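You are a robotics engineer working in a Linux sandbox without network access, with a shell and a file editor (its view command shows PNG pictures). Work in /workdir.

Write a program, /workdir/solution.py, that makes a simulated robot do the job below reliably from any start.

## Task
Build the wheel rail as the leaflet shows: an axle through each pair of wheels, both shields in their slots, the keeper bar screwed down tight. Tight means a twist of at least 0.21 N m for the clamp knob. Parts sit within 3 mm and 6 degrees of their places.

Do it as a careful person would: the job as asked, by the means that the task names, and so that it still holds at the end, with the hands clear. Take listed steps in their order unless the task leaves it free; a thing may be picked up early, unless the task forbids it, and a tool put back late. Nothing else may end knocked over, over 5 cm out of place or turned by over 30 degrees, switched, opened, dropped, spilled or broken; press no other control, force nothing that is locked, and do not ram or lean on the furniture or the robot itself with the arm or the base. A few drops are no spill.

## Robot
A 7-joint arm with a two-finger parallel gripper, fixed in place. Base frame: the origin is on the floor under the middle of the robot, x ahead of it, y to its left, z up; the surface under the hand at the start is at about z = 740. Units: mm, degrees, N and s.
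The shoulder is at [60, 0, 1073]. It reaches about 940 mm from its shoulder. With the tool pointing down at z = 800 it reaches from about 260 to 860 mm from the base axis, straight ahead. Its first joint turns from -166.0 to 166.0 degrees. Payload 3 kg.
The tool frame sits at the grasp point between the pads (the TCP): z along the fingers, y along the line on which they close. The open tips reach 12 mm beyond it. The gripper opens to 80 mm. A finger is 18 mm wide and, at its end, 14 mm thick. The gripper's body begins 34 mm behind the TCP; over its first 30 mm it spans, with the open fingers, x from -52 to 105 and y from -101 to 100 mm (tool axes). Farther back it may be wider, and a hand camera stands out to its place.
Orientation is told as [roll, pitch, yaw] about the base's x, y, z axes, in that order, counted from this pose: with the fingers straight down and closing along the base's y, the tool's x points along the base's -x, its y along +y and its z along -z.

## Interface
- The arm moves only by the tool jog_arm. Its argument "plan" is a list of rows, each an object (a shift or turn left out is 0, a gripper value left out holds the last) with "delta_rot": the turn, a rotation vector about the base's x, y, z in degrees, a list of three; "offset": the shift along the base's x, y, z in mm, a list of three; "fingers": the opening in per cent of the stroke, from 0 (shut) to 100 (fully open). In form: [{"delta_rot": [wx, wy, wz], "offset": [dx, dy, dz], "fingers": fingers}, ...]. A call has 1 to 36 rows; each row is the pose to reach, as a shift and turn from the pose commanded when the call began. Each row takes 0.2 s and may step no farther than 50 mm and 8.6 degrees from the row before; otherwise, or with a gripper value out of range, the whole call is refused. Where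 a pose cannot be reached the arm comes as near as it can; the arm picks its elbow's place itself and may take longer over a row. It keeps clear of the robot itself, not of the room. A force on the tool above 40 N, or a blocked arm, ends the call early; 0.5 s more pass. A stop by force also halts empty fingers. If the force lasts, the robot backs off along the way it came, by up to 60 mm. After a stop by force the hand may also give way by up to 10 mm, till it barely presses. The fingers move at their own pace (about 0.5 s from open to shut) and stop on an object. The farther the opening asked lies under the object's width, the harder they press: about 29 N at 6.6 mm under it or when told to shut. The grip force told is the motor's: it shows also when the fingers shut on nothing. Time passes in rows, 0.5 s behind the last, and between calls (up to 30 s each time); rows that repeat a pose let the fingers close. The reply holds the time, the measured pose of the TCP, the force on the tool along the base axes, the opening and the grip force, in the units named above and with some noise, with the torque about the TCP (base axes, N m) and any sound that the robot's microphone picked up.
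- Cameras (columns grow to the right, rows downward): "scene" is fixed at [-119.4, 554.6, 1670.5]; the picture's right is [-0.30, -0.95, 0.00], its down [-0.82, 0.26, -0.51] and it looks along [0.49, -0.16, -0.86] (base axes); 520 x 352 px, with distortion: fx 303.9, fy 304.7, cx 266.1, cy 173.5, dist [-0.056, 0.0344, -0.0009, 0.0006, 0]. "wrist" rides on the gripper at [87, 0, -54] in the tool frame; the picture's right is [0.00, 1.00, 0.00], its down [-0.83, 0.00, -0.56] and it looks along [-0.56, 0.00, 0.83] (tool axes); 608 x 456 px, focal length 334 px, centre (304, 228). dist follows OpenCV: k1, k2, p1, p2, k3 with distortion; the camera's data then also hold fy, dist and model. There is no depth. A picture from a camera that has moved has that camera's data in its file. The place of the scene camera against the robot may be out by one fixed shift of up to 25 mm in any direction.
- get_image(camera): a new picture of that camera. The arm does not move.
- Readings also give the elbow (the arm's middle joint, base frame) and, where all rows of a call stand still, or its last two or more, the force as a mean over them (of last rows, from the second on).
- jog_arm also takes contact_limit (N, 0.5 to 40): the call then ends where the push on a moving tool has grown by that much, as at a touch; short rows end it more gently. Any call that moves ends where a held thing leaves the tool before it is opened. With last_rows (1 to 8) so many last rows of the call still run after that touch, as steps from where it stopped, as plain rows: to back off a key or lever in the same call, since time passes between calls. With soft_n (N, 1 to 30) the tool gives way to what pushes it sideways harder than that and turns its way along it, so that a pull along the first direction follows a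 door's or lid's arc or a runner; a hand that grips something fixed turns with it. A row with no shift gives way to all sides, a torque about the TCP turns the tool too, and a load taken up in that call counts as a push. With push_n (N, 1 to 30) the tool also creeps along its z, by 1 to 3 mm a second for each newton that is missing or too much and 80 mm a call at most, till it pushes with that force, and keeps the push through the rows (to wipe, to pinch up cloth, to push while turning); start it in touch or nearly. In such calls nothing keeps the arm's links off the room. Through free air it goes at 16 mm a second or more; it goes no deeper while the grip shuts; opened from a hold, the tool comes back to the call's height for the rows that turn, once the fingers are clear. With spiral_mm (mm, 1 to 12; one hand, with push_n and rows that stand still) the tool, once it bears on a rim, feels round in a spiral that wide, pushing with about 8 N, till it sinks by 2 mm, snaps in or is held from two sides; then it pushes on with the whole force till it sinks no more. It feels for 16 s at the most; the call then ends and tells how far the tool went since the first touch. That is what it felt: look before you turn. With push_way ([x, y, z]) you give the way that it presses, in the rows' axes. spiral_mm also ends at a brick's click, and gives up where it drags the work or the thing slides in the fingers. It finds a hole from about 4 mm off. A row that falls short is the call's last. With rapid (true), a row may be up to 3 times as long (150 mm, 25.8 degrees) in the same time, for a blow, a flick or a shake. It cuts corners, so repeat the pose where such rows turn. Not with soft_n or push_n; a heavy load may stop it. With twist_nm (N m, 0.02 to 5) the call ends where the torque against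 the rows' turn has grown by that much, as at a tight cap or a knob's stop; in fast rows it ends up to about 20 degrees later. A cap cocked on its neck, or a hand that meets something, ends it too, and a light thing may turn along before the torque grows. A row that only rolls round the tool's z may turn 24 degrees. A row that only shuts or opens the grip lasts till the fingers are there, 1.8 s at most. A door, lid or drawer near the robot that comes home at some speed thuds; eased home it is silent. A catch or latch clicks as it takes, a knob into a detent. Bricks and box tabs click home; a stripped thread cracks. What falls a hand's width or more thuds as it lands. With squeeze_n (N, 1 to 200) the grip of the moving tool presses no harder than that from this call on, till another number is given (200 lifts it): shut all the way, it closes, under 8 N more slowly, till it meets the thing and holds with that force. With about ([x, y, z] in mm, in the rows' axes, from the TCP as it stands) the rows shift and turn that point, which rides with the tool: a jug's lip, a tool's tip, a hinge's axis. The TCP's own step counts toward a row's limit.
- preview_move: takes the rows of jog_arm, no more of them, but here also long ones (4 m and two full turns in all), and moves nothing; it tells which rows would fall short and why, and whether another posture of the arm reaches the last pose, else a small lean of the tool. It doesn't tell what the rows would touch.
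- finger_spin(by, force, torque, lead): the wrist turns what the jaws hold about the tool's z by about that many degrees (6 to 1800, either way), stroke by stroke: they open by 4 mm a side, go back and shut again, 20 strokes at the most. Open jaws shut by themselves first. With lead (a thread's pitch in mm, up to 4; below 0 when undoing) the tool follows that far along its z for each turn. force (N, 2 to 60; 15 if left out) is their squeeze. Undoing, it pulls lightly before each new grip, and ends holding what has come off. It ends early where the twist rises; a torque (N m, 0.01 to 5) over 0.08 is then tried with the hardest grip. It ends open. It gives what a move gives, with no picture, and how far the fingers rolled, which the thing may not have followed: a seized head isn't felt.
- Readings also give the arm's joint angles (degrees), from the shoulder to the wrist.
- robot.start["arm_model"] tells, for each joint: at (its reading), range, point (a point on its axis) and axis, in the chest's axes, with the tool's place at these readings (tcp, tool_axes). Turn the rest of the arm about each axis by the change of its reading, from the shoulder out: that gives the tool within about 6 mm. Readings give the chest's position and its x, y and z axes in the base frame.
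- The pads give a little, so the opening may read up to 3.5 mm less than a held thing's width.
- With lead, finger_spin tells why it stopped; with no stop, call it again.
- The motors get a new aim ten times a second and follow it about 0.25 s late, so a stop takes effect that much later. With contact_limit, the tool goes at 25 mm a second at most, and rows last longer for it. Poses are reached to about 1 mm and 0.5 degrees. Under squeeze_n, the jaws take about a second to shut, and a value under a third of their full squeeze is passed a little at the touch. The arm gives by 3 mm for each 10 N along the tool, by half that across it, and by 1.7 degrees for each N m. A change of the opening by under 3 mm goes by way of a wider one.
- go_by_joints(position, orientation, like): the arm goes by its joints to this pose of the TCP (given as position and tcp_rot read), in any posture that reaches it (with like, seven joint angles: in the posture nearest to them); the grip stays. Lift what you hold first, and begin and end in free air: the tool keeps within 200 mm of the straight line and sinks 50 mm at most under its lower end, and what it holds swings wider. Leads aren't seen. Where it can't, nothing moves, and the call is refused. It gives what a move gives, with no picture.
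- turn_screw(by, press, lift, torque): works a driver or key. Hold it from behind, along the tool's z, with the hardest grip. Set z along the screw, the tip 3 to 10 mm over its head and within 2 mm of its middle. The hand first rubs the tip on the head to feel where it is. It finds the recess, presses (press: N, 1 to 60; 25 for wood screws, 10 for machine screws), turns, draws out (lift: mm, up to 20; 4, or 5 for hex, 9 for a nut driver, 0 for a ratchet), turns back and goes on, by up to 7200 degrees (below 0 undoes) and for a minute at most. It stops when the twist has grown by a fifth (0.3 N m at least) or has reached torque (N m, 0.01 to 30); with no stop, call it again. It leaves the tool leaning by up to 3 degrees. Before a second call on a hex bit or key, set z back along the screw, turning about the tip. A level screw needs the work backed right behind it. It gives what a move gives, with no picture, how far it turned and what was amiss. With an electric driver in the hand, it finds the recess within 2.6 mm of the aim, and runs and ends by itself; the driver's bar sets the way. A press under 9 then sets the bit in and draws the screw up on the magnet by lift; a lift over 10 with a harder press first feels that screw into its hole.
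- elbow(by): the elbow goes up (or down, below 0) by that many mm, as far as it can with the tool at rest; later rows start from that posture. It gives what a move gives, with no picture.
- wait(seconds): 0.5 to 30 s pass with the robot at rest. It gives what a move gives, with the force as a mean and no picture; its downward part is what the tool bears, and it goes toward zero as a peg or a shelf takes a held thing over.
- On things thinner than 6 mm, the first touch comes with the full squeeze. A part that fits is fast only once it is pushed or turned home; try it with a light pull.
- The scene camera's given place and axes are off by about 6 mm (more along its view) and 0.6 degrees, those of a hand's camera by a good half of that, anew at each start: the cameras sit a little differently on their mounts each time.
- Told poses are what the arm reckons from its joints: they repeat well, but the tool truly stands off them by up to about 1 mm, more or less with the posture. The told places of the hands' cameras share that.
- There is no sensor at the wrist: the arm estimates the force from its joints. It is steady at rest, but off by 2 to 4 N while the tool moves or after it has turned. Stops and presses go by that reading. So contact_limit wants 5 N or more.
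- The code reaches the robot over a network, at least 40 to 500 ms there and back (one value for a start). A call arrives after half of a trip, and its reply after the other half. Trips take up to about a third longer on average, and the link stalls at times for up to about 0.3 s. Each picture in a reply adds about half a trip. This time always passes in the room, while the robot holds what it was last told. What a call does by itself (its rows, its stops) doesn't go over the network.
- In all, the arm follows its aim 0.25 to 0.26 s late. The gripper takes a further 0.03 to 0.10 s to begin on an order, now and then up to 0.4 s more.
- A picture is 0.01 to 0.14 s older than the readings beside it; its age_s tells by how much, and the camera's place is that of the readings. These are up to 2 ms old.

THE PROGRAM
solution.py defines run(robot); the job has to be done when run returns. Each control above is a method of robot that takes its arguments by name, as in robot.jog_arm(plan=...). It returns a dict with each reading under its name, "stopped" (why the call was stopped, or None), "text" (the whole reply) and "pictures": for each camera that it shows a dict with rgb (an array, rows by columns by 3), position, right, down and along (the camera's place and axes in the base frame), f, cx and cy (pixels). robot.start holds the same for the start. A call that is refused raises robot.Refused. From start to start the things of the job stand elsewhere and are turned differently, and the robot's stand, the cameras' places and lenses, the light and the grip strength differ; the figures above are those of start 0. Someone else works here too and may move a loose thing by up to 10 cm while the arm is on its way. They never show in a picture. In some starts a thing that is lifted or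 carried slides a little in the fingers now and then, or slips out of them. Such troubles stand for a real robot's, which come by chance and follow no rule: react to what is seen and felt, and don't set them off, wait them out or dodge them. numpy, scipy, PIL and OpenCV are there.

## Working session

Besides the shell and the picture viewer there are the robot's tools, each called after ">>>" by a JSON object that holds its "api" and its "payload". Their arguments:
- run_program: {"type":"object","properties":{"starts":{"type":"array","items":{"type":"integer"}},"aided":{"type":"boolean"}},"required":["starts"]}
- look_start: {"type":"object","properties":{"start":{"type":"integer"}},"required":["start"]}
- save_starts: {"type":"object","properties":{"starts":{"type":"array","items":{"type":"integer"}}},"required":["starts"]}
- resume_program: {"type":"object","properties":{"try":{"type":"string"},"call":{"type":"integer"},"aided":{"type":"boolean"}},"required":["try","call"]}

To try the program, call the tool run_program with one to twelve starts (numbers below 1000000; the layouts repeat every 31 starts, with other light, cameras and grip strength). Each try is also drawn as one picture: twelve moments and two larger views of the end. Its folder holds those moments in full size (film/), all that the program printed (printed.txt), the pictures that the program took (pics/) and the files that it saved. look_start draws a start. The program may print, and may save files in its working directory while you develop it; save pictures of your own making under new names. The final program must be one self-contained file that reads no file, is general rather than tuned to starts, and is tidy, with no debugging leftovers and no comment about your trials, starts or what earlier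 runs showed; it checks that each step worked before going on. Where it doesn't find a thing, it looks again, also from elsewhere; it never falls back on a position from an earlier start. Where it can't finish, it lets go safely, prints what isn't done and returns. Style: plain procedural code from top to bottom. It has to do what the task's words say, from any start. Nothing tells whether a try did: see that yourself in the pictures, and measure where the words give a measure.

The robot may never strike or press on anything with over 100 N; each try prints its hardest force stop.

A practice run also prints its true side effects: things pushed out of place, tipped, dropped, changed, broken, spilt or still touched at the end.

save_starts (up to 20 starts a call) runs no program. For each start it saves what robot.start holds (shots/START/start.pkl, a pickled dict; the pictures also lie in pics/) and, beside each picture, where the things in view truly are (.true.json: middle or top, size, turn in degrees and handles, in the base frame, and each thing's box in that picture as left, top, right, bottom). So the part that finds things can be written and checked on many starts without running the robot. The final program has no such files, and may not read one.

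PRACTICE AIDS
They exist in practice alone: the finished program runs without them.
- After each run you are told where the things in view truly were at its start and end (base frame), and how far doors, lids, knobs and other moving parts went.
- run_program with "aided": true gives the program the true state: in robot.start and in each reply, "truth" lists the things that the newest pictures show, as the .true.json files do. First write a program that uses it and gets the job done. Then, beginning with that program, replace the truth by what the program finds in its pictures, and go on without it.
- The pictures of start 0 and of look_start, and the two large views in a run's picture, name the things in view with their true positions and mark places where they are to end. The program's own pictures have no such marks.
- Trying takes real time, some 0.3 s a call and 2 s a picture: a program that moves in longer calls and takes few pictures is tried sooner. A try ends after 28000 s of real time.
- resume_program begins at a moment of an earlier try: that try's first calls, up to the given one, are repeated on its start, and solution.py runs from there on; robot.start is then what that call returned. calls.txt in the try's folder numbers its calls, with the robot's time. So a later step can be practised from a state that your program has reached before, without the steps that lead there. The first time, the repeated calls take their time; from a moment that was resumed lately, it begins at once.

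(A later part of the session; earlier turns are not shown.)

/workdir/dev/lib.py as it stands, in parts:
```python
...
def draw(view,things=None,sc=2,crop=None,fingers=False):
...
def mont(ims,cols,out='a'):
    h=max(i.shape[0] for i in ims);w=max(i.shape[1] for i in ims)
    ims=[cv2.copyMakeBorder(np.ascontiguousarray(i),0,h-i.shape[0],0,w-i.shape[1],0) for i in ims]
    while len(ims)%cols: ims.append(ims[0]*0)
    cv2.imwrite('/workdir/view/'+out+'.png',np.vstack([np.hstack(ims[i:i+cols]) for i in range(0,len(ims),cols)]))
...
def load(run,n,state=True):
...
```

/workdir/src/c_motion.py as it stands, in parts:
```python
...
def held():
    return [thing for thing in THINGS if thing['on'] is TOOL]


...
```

>>> {"api": "run_program", "payload": {"starts": [1,3,4,5,6,7,8,13,15,20,27,28]}}

```text
start 1: the program ran to its end; ended at 372 s after 233 calls; force stops 0; side effects: side shield is still touched; picture: runs/016_start1/film.png
truly, at the start (base frame, mm): wheel rail frame middle [451.0, 481.0, 764.0], turned -44.0 degrees; rail wheel middle [16.0, 562.0, 779.0], turned -33.0 degrees; rail wheel middle [89.0, 514.0, 779.0], turned -33.0 degrees; rail wheel middle [49.0, 614.0, 779.0], turned -33.0 degrees; rail wheel middle [123.0, 566.0, 779.0], turned -33.0 degrees; rail wheel middle [83.0, 666.0, 779.0], turned -33.0 degrees; rail wheel middle [157.0, 618.0, 779.0], turned -33.0 degrees; rail wheel middle [117.0, 718.0, 779.0], turned -33.0 degrees; rail wheel middle [191.0, 670.0, 779.0], turned -33.0 degrees; steel axle middle [699.0, 290.0, 766.0], turned -49.0 degrees; steel axle middle [728.0, 257.0, 766.0], turned -49.0 degrees; steel axle middle [756.0, 224.0, 766.0], turned -49.0 degrees; steel axle middle [785.0, 190.0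, 766.0], turned -49.0 degrees; side shield middle [274.0, 285.0, 768.0], turned -46.0 degrees; side shield middle [305.0, 314.0, 768.0], turned -46.0 degrees; keeper bar middle [336.0, 344.0, 764.0], turned -46.0 degrees
truly, at the end (base frame, mm): wheel rail frame middle [452.0, 481.0, 764.0], turned -44.0 degrees; rail wheel middle [369.0, 533.0, 783.0], turned -44.0 degrees; rail wheel middle [396.0, 562.0, 783.0], turned -44.0 degrees; rail wheel middle [415.0, 489.0, 783.0], turned -44.0 degrees; rail wheel middle [443.0, 517.0, 783.0], turned -44.0 degrees; rail wheel middle [462.0, 445.0, 783.0], turned -44.0 degrees; rail wheel middle [489.0, 473.0, 783.0], turned -44.0 degrees; rail wheel middle [508.0, 401.0, 783.0], turned -44.0 degrees; rail wheel middle [535.0, 429.0, 783.0], turned -44.0 degrees; steel axle middle [382.0, 547.0, 784.0], turned -44.0 degrees; steel axle middle [428.0, 502.0, 784.0], turned -44.0 degrees; steel axle middle [475.0, 459.0, 784.0], turned -44.0 degrees; side shield middle [487.0, 517.0, 922.0], turned -44.0 degrees; side shield middle [305.0, 314.0, 768.0], turned -46.0 degrees; keeper bar middle [336.0, 344.0, 764.0], turned -46.0 degrees; clamp knob middle [637.0, 30.0, 751.0], turned 118.0 degrees
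369 TROUBLE the shield does not go into its slots [488.0 517.3 802.0 179.8 0.10 -43.6] 3.10 stopped in row 2: the force on the tool changed by as much
FAILED the shield does not go into its slots

start 3: the program ran to its end; ended at 369 s after 252 calls; force stops 0; side effects: none; picture: runs/016_start3/film.png
truly, at the start (base frame, mm): wheel rail frame middle [380.0, 471.0, 764.0], turned 153.0 degrees; rail wheel middle [33.0, 762.0, 779.0], turned -75.0 degrees; rail wheel middle [55.0, 677.0, 779.0], turned -75.0 degrees; rail wheel middle [93.0, 778.0, 779.0], turned -75.0 degrees; rail wheel middle [115.0, 693.0, 779.0], turned -75.0 degrees; rail wheel middle [153.0, 794.0, 779.0], turned -75.0 degrees; rail wheel middle [175.0, 709.0, 779.0], turned -75.0 degrees; rail wheel middle [213.0, 809.0, 779.0], turned -75.0 degrees; rail wheel middle [235.0, 724.0, 779.0], turned -75.0 degrees; steel axle middle [547.0, 238.0, 766.0], turned -45.0 degrees; steel axle middle [578.0, 207.0, 766.0], turned -45.0 degrees; steel axle middle [609.0, 176.0, 766.0], turned -45.0 degrees; steel axle middle [640.0, 145.0, 766.0], turned -45.0 degrees; side shield middle [217.0, 254.0, 768.0], turned -46.0 degrees; side shield middle [247.0, 284.0, 768.0], turned -46.0 degrees; keeper bar middle [279.0, 314.0, 764.0], turned -46.0 degrees
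truly, at the end (base frame, mm): wheel rail frame middle [380.0, 471.0, 764.0], turned 153.0 degrees; rail wheel middle [417.0, 473.0, 783.0], turned -27.0 degrees; rail wheel middle [303.0, 533.0, 783.0], turned -27.0 degrees; rail wheel middle [400.0, 439.0, 783.0], turned -27.0 degrees; rail wheel middle [285.0, 498.0, 783.0], turned -27.0 degrees; rail wheel middle [474.0, 445.0, 783.0], turned -27.0 degrees; rail wheel middle [360.0, 503.0, 783.0], turned -28.0 degrees; rail wheel middle [456.0, 410.0, 783.0], turned -27.0 degrees; rail wheel middle [342.0, 468.0, 783.0], turned -27.0 degrees; steel axle middle [294.0, 515.0, 784.0], turned -27.0 degrees; steel axle middle [351.0, 486.0, 784.0], turned -27.0 degrees; steel axle middle [408.0, 456.0, 784.0], turned -27.0 degrees; steel axle middle [465.0, 427.0, 784.0], turned -27.0 degrees; side shield middle [402.0, 515.0, 775.0], turned -27.0 degrees; side shield middle [357.0, 425.0, 775.0], turned -27.0 degrees; keeper bar middle [279.0, 314.0, 764.0], turned -46.0 degrees
362 TROUBLE a move fell short (out of reach) [369.5 449.6 892.4 173.9 -2.30 -49.7] 80.10 None
364 TROUBLE a move fell short (out of reach) [369.3 449.2 892.4 174.0 -2.30 -50.1] 80.10 None
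366 TROUBLE a move fell short (out of reach) [369.3 449.1 892.4 174.0 -2.30 -50.6] 80.10 None
368 TROUBLE a move fell short (out of reach) [369.1 448.5 892.3 173.7 -2.60 -51.0] 80.10 None
FAILED gave up

start 4: the program ran to its end; ended at 615 s after 305 calls; force stops 0; side effects: none; picture: runs/016_start4/film.png
truly, at the start (base frame, mm): wheel rail frame middle [571.0, 461.0, 764.0], turned -39.0 degrees; rail wheel middle [184.0, 682.0, 779.0], turned -49.0 degrees; rail wheel middle [241.0, 616.0, 779.0], turned -49.0 degrees; rail wheel middle [231.0, 723.0, 779.0], turned -49.0 degrees; rail wheel middle [288.0, 656.0, 779.0], turned -49.0 degrees; rail wheel middle [278.0, 763.0, 779.0], turned -49.0 degrees; rail wheel middle [335.0, 697.0, 779.0], turned -49.0 degrees; rail wheel middle [325.0, 804.0, 779.0], turned -49.0 degrees; rail wheel middle [382.0, 737.0, 779.0], turned -49.0 degrees; steel axle middle [688.0, 238.0, 766.0], turned -45.0 degrees; steel axle middle [720.0, 207.0, 766.0], turned -45.0 degrees; steel axle middle [751.0, 176.0, 766.0], turned -45.0 degrees; steel axle middle [782.0, 145.0, 766.0], turned -45.0 degrees; side shield middle [341.0, 280.0, 768.0], turned -43.0 degrees; side shield middle [369.0, 311.0, 768.0], turned -43.0 degrees; keeper bar middle [399.0, 343.0, 764.0], turned -43.0 degrees
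truly, at the end (base frame, mm): wheel rail frame middle [571.0, 461.0, 764.0], turned -39.0 degrees; rail wheel middle [484.0, 507.0, 783.0], turned -39.0 degrees; rail wheel middle [510.0, 537.0, 783.0], turned -39.0 degrees; rail wheel middle [534.0, 466.0, 783.0], turned -39.0 degrees; rail wheel middle [559.0, 497.0, 783.0], turned -39.0 degrees; rail wheel middle [583.0, 424.0, 783.0], turned -39.0 degrees; rail wheel middle [608.0, 455.0, 783.0], turned -39.0 degrees; rail wheel middle [633.0, 385.0, 783.0], turned -39.0 degrees; rail wheel middle [658.0, 416.0, 783.0], turned -39.0 degrees; steel axle middle [497.0, 522.0, 784.0], turned -39.0 degrees; steel axle middle [546.0, 481.0, 784.0], turned -39.0 degrees; steel axle middle [596.0, 440.0, 784.0], turned -39.0 degrees; steel axle middle [645.0, 400.0, 784.0], turned -39.0 degrees; side shield middle [603.0, 500.0, 775.0], turned -39.0 degrees; side shield middle [539.0, 422.0, 775.0], turned -39.0 degrees; keeper bar middle [571.0, 460.0, 787.0], turned -39.0 degrees
DONE

start 5: the program ran to its end; ended at 493 s after 287 calls; force stops 0; side effects: none; picture: runs/016_start5/film.png
truly, at the start (base frame, mm): wheel rail frame middle [551.0, 462.0, 764.0], turned -50.0 degrees; rail wheel middle [90.0, 555.0, 779.0], turned -42.0 degrees; rail wheel middle [155.0, 496.0, 779.0], turned -42.0 degrees; rail wheel middle [131.0, 601.0, 779.0], turned -42.0 degrees; rail wheel middle [197.0, 542.0, 779.0], turned -42.0 degrees; rail wheel middle [173.0, 647.0, 779.0], turned -42.0 degrees; rail wheel middle [238.0, 588.0, 779.0], turned -42.0 degrees; rail wheel middle [214.0, 693.0, 779.0], turned -42.0 degrees; rail wheel middle [280.0, 634.0, 779.0], turned -42.0 degrees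; steel axle middle [649.0, 203.0, 766.0], turned -44.0 degrees; steel axle middle [681.0, 172.0, 766.0], turned -44.0 degrees; steel axle middle [713.0, 142.0, 766.0], turned -44.0 degrees; steel axle middle [745.0, 111.0, 766.0], turned -44.0 degrees; side shield middle [350.0, 286.0, 768.0], turned -46.0 degrees; side shield middle [380.0, 315.0, 768.0], turned -46.0 degrees; keeper bar middle [412.0, 346.0, 764.0], turned -46.0 degrees
truly, at the end (base frame, mm): wheel rail frame middle [550.0, 462.0, 764.0], turned -50.0 degrees; rail wheel middle [474.0, 523.0, 783.0], turned -50.0 degrees; rail wheel middle [505.0, 548.0, 783.0], turned -50.0 degrees; rail wheel middle [515.0, 474.0, 783.0], turned -50.0 degrees; rail wheel middle [545.0, 499.0, 783.0], turned -50.0 degrees; rail wheel middle [556.0, 425.0, 783.0], turned -50.0 degrees; rail wheel middle [587.0, 450.0, 783.0], turned -50.0 degrees; rail wheel middle [597.0, 376.0, 783.0], turned -50.0 degrees; rail wheel middle [627.0, 401.0, 783.0], turned -50.0 degrees; steel axle middle [571.0, 437.0, 784.0], turned -50.0 degrees; steel axle middle [612.0, 388.0, 784.0], turned -50.0 degrees; side shield middle [590.0, 494.0, 775.0], turned -50.0 degrees; side shield middle [511.0, 430.0, 775.0], turned -50.0 degrees; keeper bar middle [551.0, 462.0, 787.0], turned -50.0 degrees; clamp knob middle [436.0, 599.0, 790.0], turned 160.0 degrees; clamp knob middle [664.0, 325.0, 790.0], turned -20.0 degrees
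DONE

start 6: the program ran to its end; ended at 470 s after 296 calls; force stops 0; side effects: none; picture: runs/016_start6/film.png
truly, at the start (base frame, mm): wheel rail frame middle [479.0, 464.0, 764.0], turned -45.0 degrees; rail wheel middle [84.0, 593.0, 779.0], turned -24.0 degrees; rail wheel middle [164.0, 558.0, 779.0], turned -24.0 degrees; rail wheel middle [109.0, 650.0, 779.0], turned -24.0 degrees; rail wheel middle [189.0, 614.0, 779.0], turned -24.0 degrees; rail wheel middle [134.0, 707.0, 779.0], turned -24.0 degrees; rail wheel middle [214.0, 671.0, 779.0], turned -24.0 degrees; rail wheel middle [159.0, 763.0, 779.0], turned -24.0 degrees; rail wheel middle [239.0, 728.0, 779.0], turned -24.0 degrees; steel axle middle [629.0, 196.0, 766.0], turned -40.0 degrees; steel axle middle [663.0, 168.0, 766.0], turned -40.0 degrees; steel axle middle [697.0, 140.0, 766.0], turned -40.0 degrees; steel axle middle [730.0, 112.0, 766.0], turned -40.0 degrees; side shield middle [285.0, 290.0, 768.0], turned -49.0 degrees; side shield middle [316.0, 317.0, 768.0], turned -49.0 degrees; keeper bar middle [357.0, 369.0, 762.0], turned -54.0 degrees
truly, at the end (base frame, mm): wheel rail frame middle [479.0, 464.0, 764.0], turned -45.0 degrees; rail wheel middle [398.0, 519.0, 783.0], turned -45.0 degrees; rail wheel middle [427.0, 547.0, 783.0], turned -45.0 degrees; rail wheel middle [443.0, 474.0, 783.0], turned -45.0 degrees; rail wheel middle [471.0, 501.0, 783.0], turned -45.0 degrees; rail wheel middle [488.0, 427.0, 783.0], turned -45.0 degrees; rail wheel middle [517.0, 456.0, 783.0], turned -45.0 degrees; rail wheel middle [533.0, 382.0, 783.0], turned -45.0 degrees; rail wheel middle [561.0, 411.0, 783.0], turned -45.0 degrees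; side shield middle [515.0, 500.0, 775.0], turned -45.0 degrees; side shield middle [444.0, 429.0, 775.0], turned -45.0 degrees; keeper bar middle [479.0, 465.0, 787.0], turned -45.0 degrees; clamp knob middle [803.0, 345.0, 751.0], turned 128.0 degrees; clamp knob middle [354.0, 591.0, 790.0], turned 105.0 degrees; leaflet middle [659.0, 602.0, 873.0], turned -56.0 degrees; axle board middle [648.0, 116.0, 753.0], turned -40.0 degrees
459 TROUBLE the hand cannot get at the knob [774.0 335.4 938.5 -180.0 -0.40 -155.3] 79.90 None
462 TROUBLE the hand cannot get at the knob [772.6 335.7 938.6 -179.6 0.00 -154.8] 79.90 None
465 TROUBLE the hand cannot get at the knob [772.0 335.9 937.7 -180.0 0.30 -155.3] 79.90 None
468 TROUBLE the hand cannot get at the knob [772.0 335.9 937.8 179.7 0.00 -155.3] 79.90 None
FAILED gave up

start 7: the program ran to its end; ended at 540 s after 298 calls; force stops 0; side effects: none; picture: runs/016_start7/film.png
truly, at the start (base frame, mm): wheel rail frame middle [396.0, 495.0, 764.0], turned -45.0 degrees; rail wheel middle [-13.0, 678.0, 779.0], turned -45.0 degrees; rail wheel middle [49.0, 617.0, 779.0], turned -45.0 degrees; rail wheel middle [31.0, 723.0, 779.0], turned -45.0 degrees; rail wheel middle [93.0, 661.0, 779.0], turned -45.0 degrees; rail wheel middle [74.0, 767.0, 779.0], turned -45.0 degrees; rail wheel middle [137.0, 705.0, 779.0], turned -45.0 degrees; rail wheel middle [118.0, 811.0, 779.0], turned -45.0 degrees; rail wheel middle [180.0, 749.0, 779.0], turned -45.0 degrees; steel axle middle [694.0, 325.0, 766.0], turned -71.0 degrees; steel axle middle [708.0, 283.0, 766.0], turned -71.0 degrees; steel axle middle [722.0, 242.0, 766.0], turned -71.0 degrees; steel axle middle [736.0, 200.0, 766.0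], turned -71.0 degrees; side shield middle [217.0, 358.0, 768.0], turned -52.0 degrees; side shield middle [250.0, 384.0, 768.0], turned -52.0 degrees; keeper bar middle [284.0, 411.0, 764.0], turned -52.0 degrees
truly, at the end (base frame, mm): wheel rail frame middle [397.0, 495.0, 764.0], turned -45.0 degrees; rail wheel middle [387.0, 531.0, 783.0], turned -45.0 degrees; rail wheel middle [342.0, 576.0, 783.0], turned -45.0 degrees; rail wheel middle [434.0, 486.0, 783.0], turned -45.0 degrees; rail wheel middle [314.0, 549.0, 783.0], turned -45.0 degrees; rail wheel middle [479.0, 441.0, 783.0], turned -45.0 degrees; rail wheel middle [360.0, 504.0, 783.0], turned -45.0 degrees; rail wheel middle [451.0, 414.0, 783.0], turned -45.0 degrees; rail wheel middle [405.0, 458.0, 783.0], turned -45.0 degrees; steel axle middle [464.0, 427.0, 784.0], turned -45.0 degrees; steel axle middle [419.0, 472.0, 784.0], turned -45.0 degrees; steel axle middle [328.0, 563.0, 784.0], turned -45.0 degrees; steel axle middle [374.0, 518.0, 784.0], turned -45.0 degrees; side shield middle [433.0, 530.0, 775.0], turned -45.0 degrees; side shield middle [360.0, 460.0, 775.0], turned -45.0 degrees; keeper bar middle [397.0, 495.0, 787.0], turned -45.0 degrees
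182 TROUBLE the wheel has slipped in the fingers [75.2 766.5 819.0 179.9 -0.10 -44.9] 0.00 None
DONE

start 8: the program ran to its end; ended at 461 s after 287 calls; force stops 0; side effects: none; picture: runs/016_start8/film.png
truly, at the start (base frame, mm): wheel rail frame middle [452.0, 504.0, 764.0], turned 124.0 degrees; rail wheel middle [61.0, 680.0, 779.0], turned -56.0 degrees; rail wheel middle [109.0, 606.0, 779.0], turned -56.0 degrees; rail wheel middle [112.0, 714.0, 779.0], turned -56.0 degrees; rail wheel middle [161.0, 641.0, 779.0], turned -56.0 degrees; rail wheel middle [164.0, 748.0, 779.0], turned -56.0 degrees; rail wheel middle [213.0, 675.0, 779.0], turned -56.0 degrees; rail wheel middle [216.0, 783.0, 779.0], turned -56.0 degrees; rail wheel middle [264.0, 709.0, 779.0], turned -56.0 degrees; steel axle middle [618.0, 309.0, 766.0], turned -45.0 degrees; steel axle middle [649.0, 278.0, 766.0], turned -45.0 degrees; steel axle middle [680.0, 247.0, 766.0], turned -45.0 degrees; steel axle middle [711.0, 216.0, 766.0], turned -45.0 degrees; side shield middle [294.0, 335.0, 768.0], turned -46.0 degrees; side shield middle [324.0, 364.0, 768.0], turned -46.0 degrees; keeper bar middle [356.0, 394.0, 764.0], turned -46.0 degrees
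truly, at the end (base frame, mm): wheel rail frame middle [452.0, 504.0, 764.0], turned 124.0 degrees; rail wheel middle [451.0, 541.0, 783.0], turned -56.0 degrees; rail wheel middle [415.0, 595.0, 783.0], turned -56.0 degrees; rail wheel middle [487.0, 488.0, 783.0], turned -56.0 degrees; rail wheel middle [383.0, 572.0, 783.0], turned -56.0 degrees; rail wheel middle [522.0, 435.0, 783.0], turned -56.0 degrees; rail wheel middle [419.0, 519.0, 783.0], turned -56.0 degrees; rail wheel middle [489.0, 413.0, 783.0], turned -56.0 degrees; rail wheel middle [455.0, 466.0, 783.0], turned -56.0 degrees; steel axle middle [398.0, 583.0, 784.0], turned -56.0 degrees; steel axle middle [435.0, 530.0, 784.0], turned -56.0 degrees; steel axle middle [471.0, 477.0, 784.0], turned -56.0 degrees; steel axle middle [506.0, 424.0, 784.0], turned -56.0 degrees; side shield middle [494.0, 532.0, 775.0], turned -56.0 degrees; side shield middle [411.0, 476.0, 775.0], turned -56.0 degrees; keeper bar middle [452.0, 504.0, 787.0], turned -56.0 degrees
DONE

start 13: the program ran to its end; ended at 125 s after 68 calls; force stops 1, the hardest at 40 N; side effects: rail wheel is still touched; picture: runs/016_start13/film.png
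truly, at the start (base frame, mm): wheel rail frame middle [590.0, 418.0, 764.0], turned -49.0 degrees; rail wheel middle [157.0, 607.0, 779.0], turned -40.0 degrees; rail wheel middle [224.0, 550.0, 779.0], turned -40.0 degrees; rail wheel middle [197.0, 654.0, 779.0], turned -40.0 degrees; rail wheel middle [264.0, 597.0, 779.0], turned -40.0 degrees; rail wheel middle [237.0, 701.0, 779.0], turned -40.0 degrees; rail wheel middle [304.0, 644.0, 779.0], turned -40.0 degrees; rail wheel middle [277.0, 749.0, 779.0], turned -40.0 degrees; rail wheel middle [344.0, 692.0, 779.0], turned -40.0 degrees; steel axle middle [780.0, 252.0, 766.0], turned -36.0 degrees; steel axle middle [815.0, 226.0, 766.0], turned -36.0 degrees; steel axle middle [851.0, 200.0, 766.0], turned -36.0 degrees; steel axle middle [886.0, 173.0, 766.0], turned -36.0 degrees; side shield middle [362.0, 307.0, 768.0], turned -53.0 degrees; side shield middle [396.0, 332.0, 768.0], turned -53.0 degrees; keeper bar middle [431.0, 358.0, 764.0], turned -53.0 degrees
truly, at the end (base frame, mm): wheel rail frame middle [590.0, 418.0, 764.0], turned -49.0 degrees; rail wheel middle [512.0, 475.0, 783.0], turned -49.0 degrees; rail wheel middle [542.0, 501.0, 783.0], turned -49.0 degrees; rail wheel middle [584.0, 454.0, 912.0], turned -49.0 degrees; rail wheel middle [585.0, 454.0, 783.0], turned -49.0 degrees; rail wheel middle [237.0, 701.0, 779.0], turned -40.0 degrees; rail wheel middle [304.0, 644.0, 779.0], turned -40.0 degrees; rail wheel middle [277.0, 749.0, 779.0], turned -40.0 degrees; rail wheel middle [344.0, 692.0, 779.0], turned -40.0 degrees; steel axle middle [780.0, 252.0, 766.0], turned -36.0 degrees; steel axle middle [815.0, 226.0, 766.0], turned -36.0 degrees; steel axle middle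 [851.0, 200.0, 766.0], turned -36.0 degrees; steel axle middle [886.0, 173.0, 766.0], turned -36.0 degrees; side shield middle [362.0, 307.0, 768.0], turned -53.0 degrees; side shield middle [396.0, 332.0, 768.0], turned -53.0 degrees; keeper bar middle [431.0, 358.0, 764.0], turned -53.0 degrees
103 TROUBLE a move fell short (stopped in row 1: the force on the tool passed its limit at 40 N (the readings are from after the stop); the commanded 
122 TROUBLE a move fell short (out of reach) [584.3 457.6 857.6 -179.5 0.20 -48.6] 19.70 None
FAILED a move fell short (out of reach)

start 15: the program ran to its end; ended at 523 s after 300 calls; force stops 0; side effects: none; picture: runs/016_start15/film.png
truly, at the start (base frame, mm): wheel rail frame middle [525.0, 563.0, 764.0], turned -34.0 degrees; rail wheel middle [112.0, 698.0, 779.0], turned -55.0 degrees; rail wheel middle [163.0, 627.0, 779.0], turned -55.0 degrees; rail wheel middle [163.0, 734.0, 779.0], turned -55.0 degrees; rail wheel middle [214.0, 663.0, 779.0], turned -55.0 degrees; rail wheel middle [213.0, 770.0, 779.0], turned -55.0 degrees; rail wheel middle [264.0, 699.0, 779.0], turned -55.0 degrees; rail wheel middle [264.0, 806.0, 779.0], turned -55.0 degrees; rail wheel middle [315.0, 735.0, 779.0], turned -55.0 degrees; steel axle middle [718.0, 314.0, 766.0], turned -39.0 degrees; steel axle middle [752.0, 286.0, 766.0], turned -39.0 degrees; steel axle middle [786.0, 258.0, 766.0], turned -39.0 degrees; steel axle middle [820.0, 230.0, 766.0], turned -39.0 degrees; side shield middle [338.0, 361.0, 768.0], turned -44.0 degrees; side shield middle [367.0, 391.0, 768.0], turned -44.0 degrees; keeper bar middle [398.0, 423.0, 764.0], turned -44.0 degrees
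truly, at the end (base frame, mm): wheel rail frame middle [525.0, 563.0, 764.0], turned -34.0 degrees; rail wheel middle [510.0, 598.0, 783.0], turned -34.0 degrees; rail wheel middle [457.0, 634.0, 783.0], turned -34.0 degrees; rail wheel middle [563.0, 562.0, 783.0], turned -34.0 degrees; rail wheel middle [435.0, 602.0, 783.0], turned -34.0 degrees; rail wheel middle [616.0, 526.0, 783.0], turned -34.0 degrees; rail wheel middle [488.0, 566.0, 783.0], turned -34.0 degrees; rail wheel middle [593.0, 494.0, 783.0], turned -34.0 degrees; rail wheel middle [541.0, 529.0, 783.0], turned -34.0 degrees; steel axle middle [446.0, 618.0, 784.0], turned -34.0 degrees; steel axle middle [498.0, 582.0, 784.0], turned -34.0 degrees; steel axle middle [552.0, 545.0, 784.0], turned -34.0 degrees; steel axle middle [604.0, 510.0, 784.0], turned -34.0 degrees; side shield middle [553.0, 605.0, 775.0], turned -34.0 degrees; side shield middle [497.0, 522.0, 775.0], turned -34.0 degrees; keeper bar middle [525.0, 563.0, 787.0], turned -34.0 degrees
DONE

start 20: the program ran to its end; ended at 512 s after 320 calls; force stops 0; side effects: none; picture: runs/016_start20/film.png
truly, at the start (base frame, mm): wheel rail frame middle [485.0, 493.0, 764.0], turned -50.0 degrees; rail wheel middle [156.0, 702.0, 779.0], turned -38.0 degrees; rail wheel middle [225.0, 648.0, 779.0], turned -38.0 degrees; rail wheel middle [194.0, 751.0, 779.0], turned -38.0 degrees; rail wheel middle [263.0, 697.0, 779.0], turned -38.0 degrees; rail wheel middle [232.0, 800.0, 779.0], turned -38.0 degrees; rail wheel middle [301.0, 745.0, 779.0], turned -38.0 degrees; rail wheel middle [271.0, 848.0, 779.0], turned -38.0 degrees; rail wheel middle [340.0, 794.0, 779.0], turned -38.0 degrees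; steel axle middle [708.0, 330.0, 766.0], turned -51.0 degrees; steel axle middle [736.0, 296.0, 766.0], turned -51.0 degrees; steel axle middle [764.0, 262.0, 766.0], turned -51.0 degrees; steel axle middle [792.0, 228.0, 766.0], turned -51.0 degrees; side shield middle [290.0, 322.0, 768.0], turned -45.0 degrees; side shield middle [319.0, 352.0, 768.0], turned -45.0 degrees; keeper bar middle [332.0, 413.0, 764.0], turned 131.0 degrees
truly, at the end (base frame, mm): wheel rail frame middle [485.0, 493.0, 764.0], turned -50.0 degrees; rail wheel middle [408.0, 554.0, 783.0], turned -50.0 degrees; rail wheel middle [438.0, 580.0, 783.0], turned -50.0 degrees; rail wheel middle [449.0, 505.0, 783.0], turned -50.0 degrees; rail wheel middle [479.0, 530.0, 783.0], turned -50.0 degrees; rail wheel middle [491.0, 456.0, 783.0], turned -50.0 degrees; rail wheel middle [520.0, 480.0, 783.0], turned -50.0 degrees; rail wheel middle [532.0, 407.0, 783.0], turned -50.0 degrees; rail wheel middle [562.0, 433.0, 783.0], turned -50.0 degrees; steel axle middle [423.0, 566.0, 784.0], turned -50.0 degrees; steel axle middle [464.0, 518.0, 784.0], turned -50.0 degrees; steel axle middle [506.0, 468.0, 784.0], turned -50.0 degrees; steel axle middle [547.0, 419.0, 784.0], turned -50.0 degrees; side shield middle [524.0, 525.0, 775.0], turned -50.0 degrees; side shield middle [447.0, 460.0, 775.0], turned -50.0 degrees; keeper bar middle [485.0, 492.0, 787.0], turned 130.0 degrees
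DONE

start 27: the program ran to its end; ended at 479 s after 304 calls; force stops 0; side effects: none; picture: runs/016_start27/film.png
truly, at the start (base frame, mm): wheel rail frame middle [431.0, 467.0, 764.0], turned -47.0 degrees; rail wheel middle [45.0, 667.0, 779.0], turned -37.0 degrees; rail wheel middle [115.0, 613.0, 779.0], turned -37.0 degrees; rail wheel middle [83.0, 716.0, 779.0], turned -37.0 degrees; rail wheel middle [153.0, 663.0, 779.0], turned -37.0 degrees; rail wheel middle [120.0, 765.0, 779.0], turned -37.0 degrees; rail wheel middle [190.0, 712.0, 779.0], turned -37.0 degrees; rail wheel middle [158.0, 815.0, 779.0], turned -37.0 degrees; rail wheel middle [228.0, 762.0, 779.0], turned -37.0 degrees; steel axle middle [547.0, 238.0, 766.0], turned -45.0 degrees; steel axle middle [578.0, 207.0, 766.0], turned -45.0 degrees; steel axle middle [609.0, 176.0, 766.0], turned -45.0 degrees; steel axle middle [640.0, 145.0, 766.0], turned -45.0 degrees; side shield middle [246.0, 290.0, 768.0], turned -41.0 degrees; side shield middle [274.0, 321.0, 768.0], turned -41.0 degrees; keeper bar middle [185.0, 264.0, 759.0], turned -44.0 degrees
truly, at the end (base frame, mm): wheel rail frame middle [431.0, 466.0, 764.0], turned -46.0 degrees; rail wheel middle [351.0, 523.0, 783.0], turned -46.0 degrees; rail wheel middle [380.0, 550.0, 783.0], turned -46.0 degrees; rail wheel middle [395.0, 477.0, 783.0], turned -46.0 degrees; rail wheel middle [423.0, 504.0, 783.0], turned -46.0 degrees; rail wheel middle [439.0, 430.0, 783.0], turned -46.0 degrees; rail wheel middle [468.0, 457.0, 783.0], turned -46.0 degrees; rail wheel middle [483.0, 384.0, 783.0], turned -46.0 degrees; rail wheel middle [512.0, 411.0, 783.0], turned -46.0 degrees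; steel axle middle [365.0, 536.0, 784.0], turned -46.0 degrees; steel axle middle [409.0, 490.0, 784.0], turned -46.0 degrees; steel axle middle [453.0, 443.0, 784.0], turned -46.0 degrees; steel axle middle [497.0, 397.0, 784.0], turned -46.0 degrees; side shield middle [467.0, 502.0, 775.0], turned -46.0 degrees; side shield middle [394.0, 432.0, 775.0], turned -46.0 degrees; keeper bar middle [432.0, 466.0, 787.0], turned -46.0 degrees
381 TROUBLE a move fell short (out of reach) [184.1 264.0 811.9 -179.8 0.10 -43.9] 29.50 None
391 TROUBLE a move fell short (out of reach) [183.7 264.6 811.3 -179.3 0.00 -43.7] 30.00 None
DONE

start 28: the program ran to its end; ended at 427 s after 249 calls; force stops 0; side effects: side shield is still touched; picture: runs/016_start28/film.png
truly, at the start (base frame, mm): wheel rail frame middle [353.0, 443.0, 764.0], turned -53.0 degrees; rail wheel middle [47.0, 648.0, 779.0], turned -43.0 degrees; rail wheel middle [112.0, 589.0, 779.0], turned -43.0 degrees; rail wheel middle [89.0, 694.0, 779.0], turned -43.0 degrees; rail wheel middle [154.0, 634.0, 779.0], turned -43.0 degrees; rail wheel middle [131.0, 740.0, 779.0], turned -43.0 degrees; rail wheel middle [196.0, 680.0, 779.0], turned -43.0 degrees; rail wheel middle [173.0, 785.0, 779.0], turned -43.0 degrees; rail wheel middle [238.0, 725.0, 779.0], turned -43.0 degrees; steel axle middle [578.0, 222.0, 766.0], turned -54.0 degrees; steel axle middle [604.0, 187.0, 766.0], turned -54.0 degrees; steel axle middle [630.0, 151.0, 766.0], turned -54.0 degrees; steel axle middle [656.0, 116.0, 766.0], turned -54.0 degrees; side shield middle [224.0, 268.0, 768.0], turned -44.0 degrees; side shield middle [253.0, 298.0, 768.0], turned -44.0 degrees; keeper bar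 middle [284.0, 330.0, 764.0], turned -44.0 degrees
truly, at the end (base frame, mm): wheel rail frame middle [353.0, 443.0, 764.0], turned -53.0 degrees; rail wheel middle [350.0, 481.0, 783.0], turned -53.0 degrees; rail wheel middle [311.0, 531.0, 783.0], turned -52.0 degrees; rail wheel middle [388.0, 429.0, 783.0], turned -53.0 degrees; rail wheel middle [280.0, 507.0, 783.0], turned -52.0 degrees; rail wheel middle [357.0, 405.0, 783.0], turned -53.0 degrees; rail wheel middle [319.0, 457.0, 783.0], turned -53.0 degrees; rail wheel middle [396.0, 355.0, 783.0], turned -53.0 degrees; rail wheel middle [428.0, 379.0, 783.0], turned -53.0 degrees; steel axle middle [295.0, 519.0, 784.0], turned -52.0 degrees; steel axle middle [333.0, 468.0, 784.0], turned -53.0 degrees; steel axle middle [373.0, 418.0, 784.0], turned -53.0 degrees; steel axle middle [413.0, 367.0, 784.0], turned -53.0 degrees; side shield middle [394.0, 473.0, 775.0], turned -53.0 degrees; side shield middle [317.0, 409.0, 930.0], turned -53.0 degrees; keeper bar middle [284.0, 330.0, 764.0], turned -44.0 degrees
424 TROUBLE the shield does not go into its slots [315.4 410.6 809.3 179.5 -0.80 -52.6] 3.20 stopped in row 2: the force on the tool changed by as muc
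FAILED the shield does not go into its slots
```

```bash
cd /workdir; L(){ grep -v '    \.' runs/$1/log.txt | cut -c1-150; }; L 016_start13 | grep -v 'locate\| pic ' | head -60; grep -B3 -m1 TROUBLE runs/016_start13/log.txt | cut -c1-260
```

```text
17 blobs [3.67 -1.83 -3.23 -0.00 0.00 0.00]
17 pads 0.50 [3.91 -1.87 -3.16 -0.00 -0.00 0.13]
17 pads 0.51 [3.92 -1.87 -3.17 -0.00 -0.00 0.14]
35 calibrate 0.70 [588.8 418.6 739.2 0.00 -0.01 -48.6] [4.13 -1.36 -3.63 0.37 -0.18 0.06]
35 calibrate 0.71 [588.8 418.6 739.2 0.01 -0.01 -48.6] [4.14 -1.38 -3.66 0.36 -0.18 0.07]
35 wheel tray 0.68 [246.8 651.4 739.2 -0.00 0.00 -40.1]
35 axle board 0.77 [831.5 215.1 739.2 -0.00 -0.00 -36.2]
35 shield tray 0.76 [377.4 320.0 739.2 0.00 -0.00 -53.2]
35 leaflet 0.53 [760.7 479.7 739.2 0.00 0.00 -43.6]
35 keeper 0.74 [429.2 358.6 746.5 -0.00 0.00 -53.1]
35 knob 0.74 [773.5 151.2 745.6 0.00 0.00 -136.3]
35 knob 0.75 [726.0 10.9 740.0 0.00 -0.00 -160.6]
35 ==== STEP wheel [-96.0 19.8 43.3 0.00 0.00 0.00]
41 part wheel 0.93 1.00 [2.06 -0.14 0.00 0.00 -0.00 0.02]
46 gripped wheel 19.70 [-0.22 0.84 0.10] [573.8 73.6 799.0 66.3 0.00 0.00]
52 held wheel 0.84 [0.73 -0.07 -1.29] [-0.07 0.00 -0.02]
52 frame 0.72 [0.14 0.47 0.00 0.00 0.00 0.04]
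54 entry [0.15 -0.18 -36.9 0.02 -0.11 -0.03]
57 lowered 0.00 1.10
60 frame 0.72 [-0.22 -0.17 0.00 -0.00 0.00 0.01]
60 part wheel 0.79 0.91 [1.21 0.22 -0.28 0.00 -0.00 0.03]
60 ==== STEP wheel [-96.0 -19.8 43.3 0.00 0.00 0.00]
64 part wheel 0.91 1.00 [2.53 0.40 -0.00 0.00 -0.00 -0.07]
69 gripped wheel 19.70 [0.04 0.23 0.20] [614.7 81.1 799.0 58.8 0.00 0.00]
74 held wheel 0.78 [0.34 -0.22 -0.91] [-0.03 0.00 -0.05]
74 frame 0.67 [0.34 0.24 -0.00 -0.00 -0.00 -0.03]
76 entry [-0.27 0.04 -36.8 -0.24 -0.11 0.11]
80 lowered 0.00 1.13
83 frame 0.64 [-0.31 0.08 -0.00 0.00 0.00 0.03]
83 part wheel 0.93 0.82 [0.96 -0.64 -0.61 -0.00 -0.00 -0.14]
83 ==== STEP wheel [-32.0 19.8 43.3 0.00 0.00 0.00]
86 part wheel 0.94 1.00 [1.98 -0.23 0.00 0.00 -0.00 -0.01]
92 gripped wheel 19.70 [0.04 0.49 -0.10] [631.0 71.3 799.0 68.5 0.00 0.00]
97 held wheel 0.83 [0.29 -0.19 -1.25] [-0.08 0.00 -0.04]
97 frame 0.73 [0.16 -0.27 -0.00 -0.00 0.00 -0.00]
99 entry [0.28 -0.03 -37.3 0.12 -0.11 -0.14]
102 lowered 0.00 0.96
103 TROUBLE a move fell short (stopped in row 1: the force on the tool passed its limit at 40 N (the readings are from after the stop); the commanded 
109 part wheel 0.93 1.00 [2.34 0.25 -0.01 -0.00 0.00 0.06]
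115 gripped wheel 19.70 [0.59 0.25 0.31] [668.5 78.3 799.0 61.6 0.00 0.00]
120 held wheel 0.84 [0.09 -0.21 -0.78] [-0.06 0.00 -0.05]
120 frame 0.73 [-0.01 0.03 -0.00 -0.00 -0.00 -0.02]
122 TROUBLE a move fell short (out of reach) [584.3 457.6 857.6 -179.5 0.20 -48.6] 19.70 None
102     . 10 {'contact_limit': 7} [582.4 456.3 802.6] [-0.04 0.37 1.96] [0.23 -0.09 0.14] [-1.6, -1.6, 2.5] 0.01 19.70 44.60 [41, 45, 0, 91, 0, 42, -90] 
102 lowered 0.00 0.96
103     . 2  [582.1 456.4 800.5] [-0.33 0.36 -0.73] [-0.40 0.11 0.10] [-2.5, -2.0, -0.8] 0.01 30.10 0.10 [41, 46, 0, 91, 0, 43, -90] ['stops so far: 1, the hardest at 40 N', 'stopped in row 1: the force on the tool passed its limit at 40 N (the readings are fr
103 TROUBLE a move fell short (stopped in row 1: the force on the tool passed its limit at 40 N (the readings are from after the stop); the commanded pose is now the measured one) [582.1 456.4 800.5 179.8 -0.20 -48.5] 30.10 stopped in row 1: the force on the t
```

```bash
cd /workdir && T(){ grep -B$2 -m1 TROUBLE runs/$1/log.txt | sed "s/\['stopped in row \([0-9]*\).*/STOP\1/; s/{'contact_limit': /{/" | cut -c1-190; }; T 016_start1 22; T 016_start28 22; T 016_start3 3; T 016_start27 3; grep -h 'calibrate' runs/016*/log.txt | awk 'NR%2==0'
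```

```text
340     . 6 {9} [274.0 284.8 789.2] [-0.30 0.23 -0.44] [-0.00 -0.14 0.19] [-0.8, -1.0, -0.3] -0.07 18.00 0.10 [35, 11, 12, 161, -19, 7, -66] 
341     . 2  [274.0 284.7 789.3] [-0.21 0.06 -0.21] [-0.00 -0.10 0.13] [-0.8, -1.0, -0.3] -0.11 3.10 38.00 [35, 11, 12, 161, -19, 7, -66] 
341 gripped shield 3.10 [0.37 -0.05 -0.44] [356.2 53.0 789.6 80.9 -0.00 -0.00]
342     . 4  [274.1 284.2 809.5] [-0.05 -0.46 0.05] [-0.07 0.00 0.09] [-0.2, -1.0, -1.7] -0.16 3.10 38.10 [30, 6, 19, 163, -12, 11, -72] 
346     . 13  [486.7 517.4 881.8] [0.26 -0.31 -0.20] [-0.13 0.02 -0.27] [-0.3, -0.3, -2.0] -0.03 3.10 38.20 [33, 35, 20, 98, -15, 48, -76] 
346   pic 48
346 held shield 0.59 [-0.00 0.39 -4.12] [0.03 0.75 0.04]
346 frame 0.73 [-0.07 -0.42 0.00 -0.00 -0.00 -0.04]
347     . 3  [486.7 517.6 823.8] [0.15 0.02 0.63] [-0.27 -0.47 0.22] [-0.5, -0.1, -0.7] 0.05 3.10 37.90 [33, 41, 18, 98, -17, 43, -75] 
347 entry [-0.23 -0.11 -25.0 0.12 0.53 -0.22]
352     . 19 {12} [487.3 518.0 818.1] [-0.45 0.42 0.43] [-0.01 0.10 0.02] [-2.9, 0.3, 0.5] -0.07 3.10 37.40 [33, 42, 18, 97, -17, 42, -75] 
353     . 6 {7} [486.1 518.9 813.1] [-0.45 1.32 15.3] [-0.00 -0.04 0.12] [-1.5, 1.9, -0.2] -0.05 3.10 38.00 [33, 43, 18, 97, -17, 42, -75] ["stopped in row 4: the force on the tool changed b
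353 lowered 1.20 14.33
357     . 19 {12} [486.5 518.6 811.1] [-1.25 1.02 1.00] [0.20 0.46 -0.08] [-5.8, 3.3, 2.0] 0.17 3.10 38.20 [33, 43, 18, 97, -17, 42, -75] 
359     . 4 {7} [488.0 517.0 802.1] [1.45 -0.58 4.33] [0.62 0.75 -0.08] [-1.3, 2.7, -0.5] 0.02 3.10 37.70 [33, 44, 18, 97, -17, 41, -76] ["stopped in row 4: the force on the tool changed by 
359 lowered 1.20 3.33
364     . 19 {12} [488.0 517.2 801.9] [-0.55 -0.38 2.80] [-0.42 -0.33 0.02] [-5.8, -1.8, 6.6] -0.04 3.10 37.80 [34, 44, 18, 97, -18, 41, -75] 
364     . 1 {7} [487.9 517.2 801.9] [1.35 -0.38 4.13] [-0.28 -0.47 0.02] [-3.4, -3.7, 10.0] 0.01 3.10 38.00 [34, 44, 18, 97, -18, 41, -74] 
364 lowered 2 3.13
368     . 19 {12} [488.0 517.3 801.9] [-1.55 -0.28 3.00] [-0.71 -0.20 0.02] [-2.3, 0.3, 0.5] 0.20 3.10 38.10 [34, 44, 18, 96, -18, 42, -74] ["stopped in row 15: the force on the tool changed
369     . 2 {7} [488.0 517.3 802.0] [1.45 -0.28 4.23] [-0.56 -0.33 0.02] [-0.3, -0.3, 0.5] -0.07 3.10 38.10 [34, 44, 18, 97, -18, 41, -74] ["stopped in row 2: the force on the tool changed b
369 lowered 3 3.23
369 TROUBLE the shield does not go into its slots [488.0 517.3 802.0 179.8 0.10 -43.6] 3.10 stopped in row 2: the force on the tool changed by as much as was asked; the commanded pose now li
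394     . 6 {9} [252.8 298.3 788.7] [0.21 -0.11 -0.16] [-0.14 -0.14 -0.08] [-0.7, -1.5, -0.2] -0.16 17.30 0.10 [42, 11, 10, 162, -17, 7, -66] 
395     . 2  [252.8 298.2 788.7] [0.15 -0.18 -0.11] [-0.10 -0.10 -0.06] [-0.4, -1.1, 1.2] -0.15 3.20 27.00 [42, 11, 10, 162, -17, 7, -66] 
395 gripped shield 3.20 [-0.23 0.07 -0.16] [355.2 57.2 788.9 79.0 -0.00 -0.00]
397     . 4  [252.3 298.1 809.0] [-0.40 -0.23 0.22] [-0.07 -0.07 -0.04] [0.6, -1.2, -1.8] -0.09 3.20 27.10 [38, 6, 16, 163, -10, 10, -71] 
399     . 8  [314.4 411.0 882.2] [0.80 -0.27 0.20] [0.19 0.28 0.20] [-0.2, -0.7, -0.9] -0.12 3.20 26.90 [36, 8, 21, 140, -5, 31, -65] 
399   pic 52
399 held shield 0.91 [-0.00 -0.04 2.26] [-0.00 -0.61 -0.02]
399 frame 0.69 [-0.13 1.06 0.00 0.00 0.00 0.01]
401     . 3  [313.7 412.5 829.3] [-0.50 0.32 0.25] [0.32 0.13 0.12] [1.7, -0.5, -1.4] -0.13 3.20 26.90 [38, 16, 18, 140, -13, 24, -59] 
401 entry [-0.28 0.20 -24.7 0.09 -0.33 -0.11]
406     . 19 {12} [315.2 412.0 823.2] [-0.20 -0.18 -0.35] [-0.08 -0.18 0.32] [-0.6, 0.7, -1.1] 0.44 3.20 27.50 [39, 17, 17, 139, -15, 24, -58] 
407     . 5 {7} [314.7 412.3 809.8] [0.50 0.12 6.15] [-0.26 -0.44 0.02] [-1.7, 0.5, 2.0] -0.23 3.20 26.90 [42, 19, 14, 139, -15, 22, -57] ["stopped in row 5: the force on the tool changed by
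407 lowered 1.20 5.15
412     . 19 {12} [314.5 412.4 809.8] [-0.90 0.22 3.00] [0.14 0.37 0.01] [-2.6, -1.1, 6.2] 0.25 3.20 27.00 [40, 19, 15, 139, -14, 22, -58] 
413     . 2 {7} [315.1 411.6 809.8] [0.90 -0.58 6.15] [0.15 0.51 0.01] [0.2, -1.0, 1.2] 0.08 3.20 26.90 [40, 19, 15, 139, -14, 22, -59] ["stopped in row 2: the force on the tool changed by a
413 lowered 1.20 5.15
418     . 19 {12} [314.0 412.4 809.6] [-2.20 0.22 2.80] [0.50 -0.11 -0.18] [-0.4, 0.2, 1.9] 0.04 3.20 26.90 [41, 19, 15, 139, -15, 21, -57] ["stopped in row 19: the force on the tool changed
419     . 2 {7} [314.0 412.5 809.6] [-0.20 0.32 5.95] [0.44 -0.03 0.02] [0.8, -1.7, -1.1] -0.10 3.20 27.10 [40, 19, 15, 139, -15, 21, -57] ["stopped in row 2: the force on the tool changed b
419 lowered 2 4.95
423     . 19 {12} [315.6 410.4 809.3] [-1.60 -1.78 2.70] [-0.44 0.30 0.01] [-2.4, 0.7, 1.7] 0.10 3.20 26.80 [40, 19, 15, 139, -15, 23, -58] ["stopped in row 14: the force on the tool changed
424     . 2 {7} [315.4 410.6 809.3] [1.20 -1.58 5.65] [-0.44 0.30 0.01] [-0.1, 0.8, 0.5] -0.16 3.20 26.60 [40, 19, 15, 139, -15, 23, -58] ["stopped in row 2: the force on the tool changed by
424 lowered 3 4.65
424 TROUBLE the shield does not go into its slots [315.4 410.6 809.3 179.5 -0.80 -52.6] 3.20 stopped in row 2: the force on the tool changed by as much as was asked; the commanded pose now l
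358 lowered 1.20 -0.32
360     . 2  [357.0 425.5 801.3] [0.30 -0.67 0.47] [0.08 -0.03 0.03] [1.8, 0.3, 2.9] -0.10 8.40 0.10 [163, -63, -109, 126, -77, 59, -51] 
362     . 17  [369.5 449.6 892.4] [-35.4 -72.2 -30.9] [24.1 9.11 64.9] [0.8, -0.1, 1.2] -0.06 80.10 0.00 [163, -80, -90, 116, -77, 90, -30] ['out of reach, approached as far as the arm can: 
362 TROUBLE a move fell short (out of reach) [369.5 449.6 892.4 173.9 -2.30 -49.7] 80.10 None
379   pic 55
379 part keeper 0.84 1.00 [-0.09 0.28 -0.25 0.48 -0.06 0.00]
381     . 4  [184.1 264.0 811.9] [0.32 -0.16 13.8] [-0.09 0.31 -0.15] [0.7, 0.7, 1.6] 0.05 29.50 0.10 [134, -2, -76, 173, -21, 7, -56] ['out of reach, approached as far as the arm can: row 3
381 TROUBLE a move fell short (out of reach) [184.1 264.0 811.9 -179.8 0.10 -43.9] 29.50 None
31 calibrate 0.70 [452.0 480.5 740.3 0.01 -0.02 -43.6] [-2.20 4.14 0.14 -0.12 0.43 -0.10]
35 calibrate 0.71 [588.8 418.6 739.2 0.01 -0.01 -48.6] [4.14 -1.38 -3.66 0.36 -0.18 0.07]
33 calibrate 0.86 [525.1 562.4 739.8 0.01 -0.03 -34.2] [0.73 4.48 -8.69 -0.04 0.23 0.01]
30 calibrate 0.83 [484.3 492.8 740.1 0.01 -0.02 -49.7] [0.57 0.56 -3.22 -0.27 -0.31 0.34]
30 calibrate 0.85 [429.9 467.3 739.7 0.01 -0.03 -46.3] [-1.80 1.38 -1.11 0.07 -0.24 -0.32]
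33 calibrate 0.70 [353.5 442.2 739.6 0.01 -0.02 -52.6] [0.15 1.00 -3.89 0.20 -0.21 -0.28]
29 calibrate 0.84 [379.6 470.2 739.2 0.01 -0.01 -27.2] [-0.85 -1.77 -5.14 -0.10 -0.16 -0.01]
38 calibrate 0.71 [569.6 461.2 739.4 0.01 -0.03 -39.1] [-1.88 0.37 -4.05 0.11 0.02 0.03]
33 calibrate 0.84 [551.0 461.8 739.7 0.01 -0.04 -50.0] [-0.37 2.88 -6.33 0.08 0.05 0.28]
31 calibrate 0.74 [479.7 464.6 740.4 0.01 -0.02 -45.2] [-4.73 2.50 -3.37 0.38 -0.14 0.14]
35 calibrate 0.82 [396.5 494.5 739.0 0.00 -0.03 -45.2] [4.47 -0.81 -5.61 0.04 0.02 0.12]
31 calibrate 0.85 [452.1 504.0 740.2 0.01 -0.04 -56.0] [-4.09 0.69 3.56 0.06 -0.23 0.10]
```

```bash
cd /workdir && grep -H 'held' runs/016*/log.txt | sed 's/runs.016_start//; s/.log.txt//' | awk '{gsub(/[][]/,"");if($4<0.6||($5)^2>2.5||($7)^2>4||($9)^2>1)print}' ; cat > /tmp/t.py <<'E'
exec(open('dev/lib.py').read())
ims=[]
for run,n in (('016_start1',48),('016_start1',49),('016_start28',52),('016_start28',53),('016_start28',54)):
    v=load(run,n);w=held() or w
    ims.append(draw(v,w if n in(48,52) else [],2,(220,0,390,456)))
mont(ims,5)
import pickle
print([j['range'] for j in pickle.load(open('shots/0/start.pkl','rb'))['arm_model']['joints']])
E
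python /tmp/t.py; grep -A12 -m1 TROUBLE runs/016_start27/log.txt | cut -c1-400 | grep 'out of reach,'
```

```text
1:208 held axle 0.49 -0.54 0.36 -0.11 0.00 -0.67 0.04
1:276 held axle 0.71 -1.11 0.24 -0.14 -0.00 -1.05 0.02
1:310 held axle 0.64 -1.16 0.19 -0.11 0.00 -1.10 0.03
1:346 held shield 0.59 -0.00 0.39 -4.12 0.03 0.75 0.04
15:277 held axle 0.75 -1.29 -0.31 -0.10 0.00 -1.04 -0.06
15:313 held axle 0.73 -1.87 -0.33 -0.11 -0.00 -0.63 -0.07
15:350 held axle 0.74 -1.95 -0.40 -0.15 0.00 -0.93 -0.09
15:480 held knob 0.63 -1.07 -0.15 -0.63 0.01 1.31 -0.00
15:513 held knob 0.58 -0.58 -0.16 -0.80 -0.01 2.14 -0.00
20:293 held axle 0.68 -2.82 -0.09 -0.07 -0.00 0.74 -0.01
20:479 held knob 0.60 -0.89 0.03 -0.26 -0.00 1.56 0.02
20:503 held knob 0.60 -0.40 -0.04 0.59 -0.02 1.67 0.01
27:185 held wheel 0.89 1.19 -0.10 -2.13 0.06 -0.00 -0.05
27:441 held knob 0.62 -0.37 -0.03 1.55 -0.02 2.07 0.01
27:470 held knob 0.59 -0.52 -0.00 -0.67 -0.01 2.45 0.04
28:222 held axle 0.54 -1.03 -0.08 -0.06 -0.00 -0.31 0.05
28:259 held axle 0.59 -0.35 -0.08 -0.09 0.00 -0.63 -0.02
28:296 held axle 0.63 -2.61 -0.12 -0.05 0.00 -0.04 -0.02
28:399 held shield 0.91 -0.00 -0.04 2.26 -0.00 -0.61 -0.02
4:330 held axle 0.51 -1.09 -0.12 -0.01 0.00 1.09 -0.05
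4:370 held axle 0.49 -1.29 -0.00 -0.05 0.00 -0.55 -0.04
4:411 held axle 0.47 -0.96 -0.11 -0.03 0.00 0.02 -0.05
4:560 held knob 0.49 -1.82 0.01 0.97 0.01 1.23 0.01
4:603 held knob 0.49 0.70 -0.04 -0.84 0.01 1.18 -0.01
5:454 held knob 0.66 -0.58 -0.03 -1.01 -0.01 1.82 -0.00
5:483 held knob 0.76 -0.01 0.00 -0.25 0.01 1.20 -0.03
6:308 held axle 0.59 0.08 0.11 -0.06 0.00 -0.66 -0.05
6:400 held keeper 0.78 -0.00 -0.12 -1.10 -0.00 1.01 0.03
6:443 held knob 0.56 -1.73 0.04 0.34 0.02 0.53 -0.02
7:502 held knob 0.62 -0.64 -0.15 -0.82 -0.02 2.25 -0.03
7:530 held knob 0.58 -0.65 -0.04 -1.15 0.00 1.65 -0.01
8:428 held knob 0.61 -1.14 0.00 0.86 -0.02 1.91 0.02
8:452 held knob 0.65 -0.15 -0.09 -0.91 -0.00 2.44 -0.00
391     . 4  [183.7 264.6 811.3] [0.47 -0.06 13.2] [0.21 0.10 0.06] [0.0, 0.8, 0.1] 0.11 30.00 0.10 [134, -2, -75, 174, -20, 6, -57] ['out of reach, approached as far as the arm can: row 3 (row 3: joint 4 at its end (1 is at the shoulder); short by 13.0 mm and 0.0 degrees)']Traceback (most recent call last):
  File "/tmp/t.py", line 8, in <module>
    print([j['range'] for j in pickle.load(open('shots/0/start.pkl','rb'))['arm_model']['joints']])
                               ~~~~~~~~~~~~~~~~~~~~~~~~~~~~~~~~~~~~~~~~~~~~~~~~~~~~~~~~^^^^^^^^^^
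KeyError: 'joints'
```

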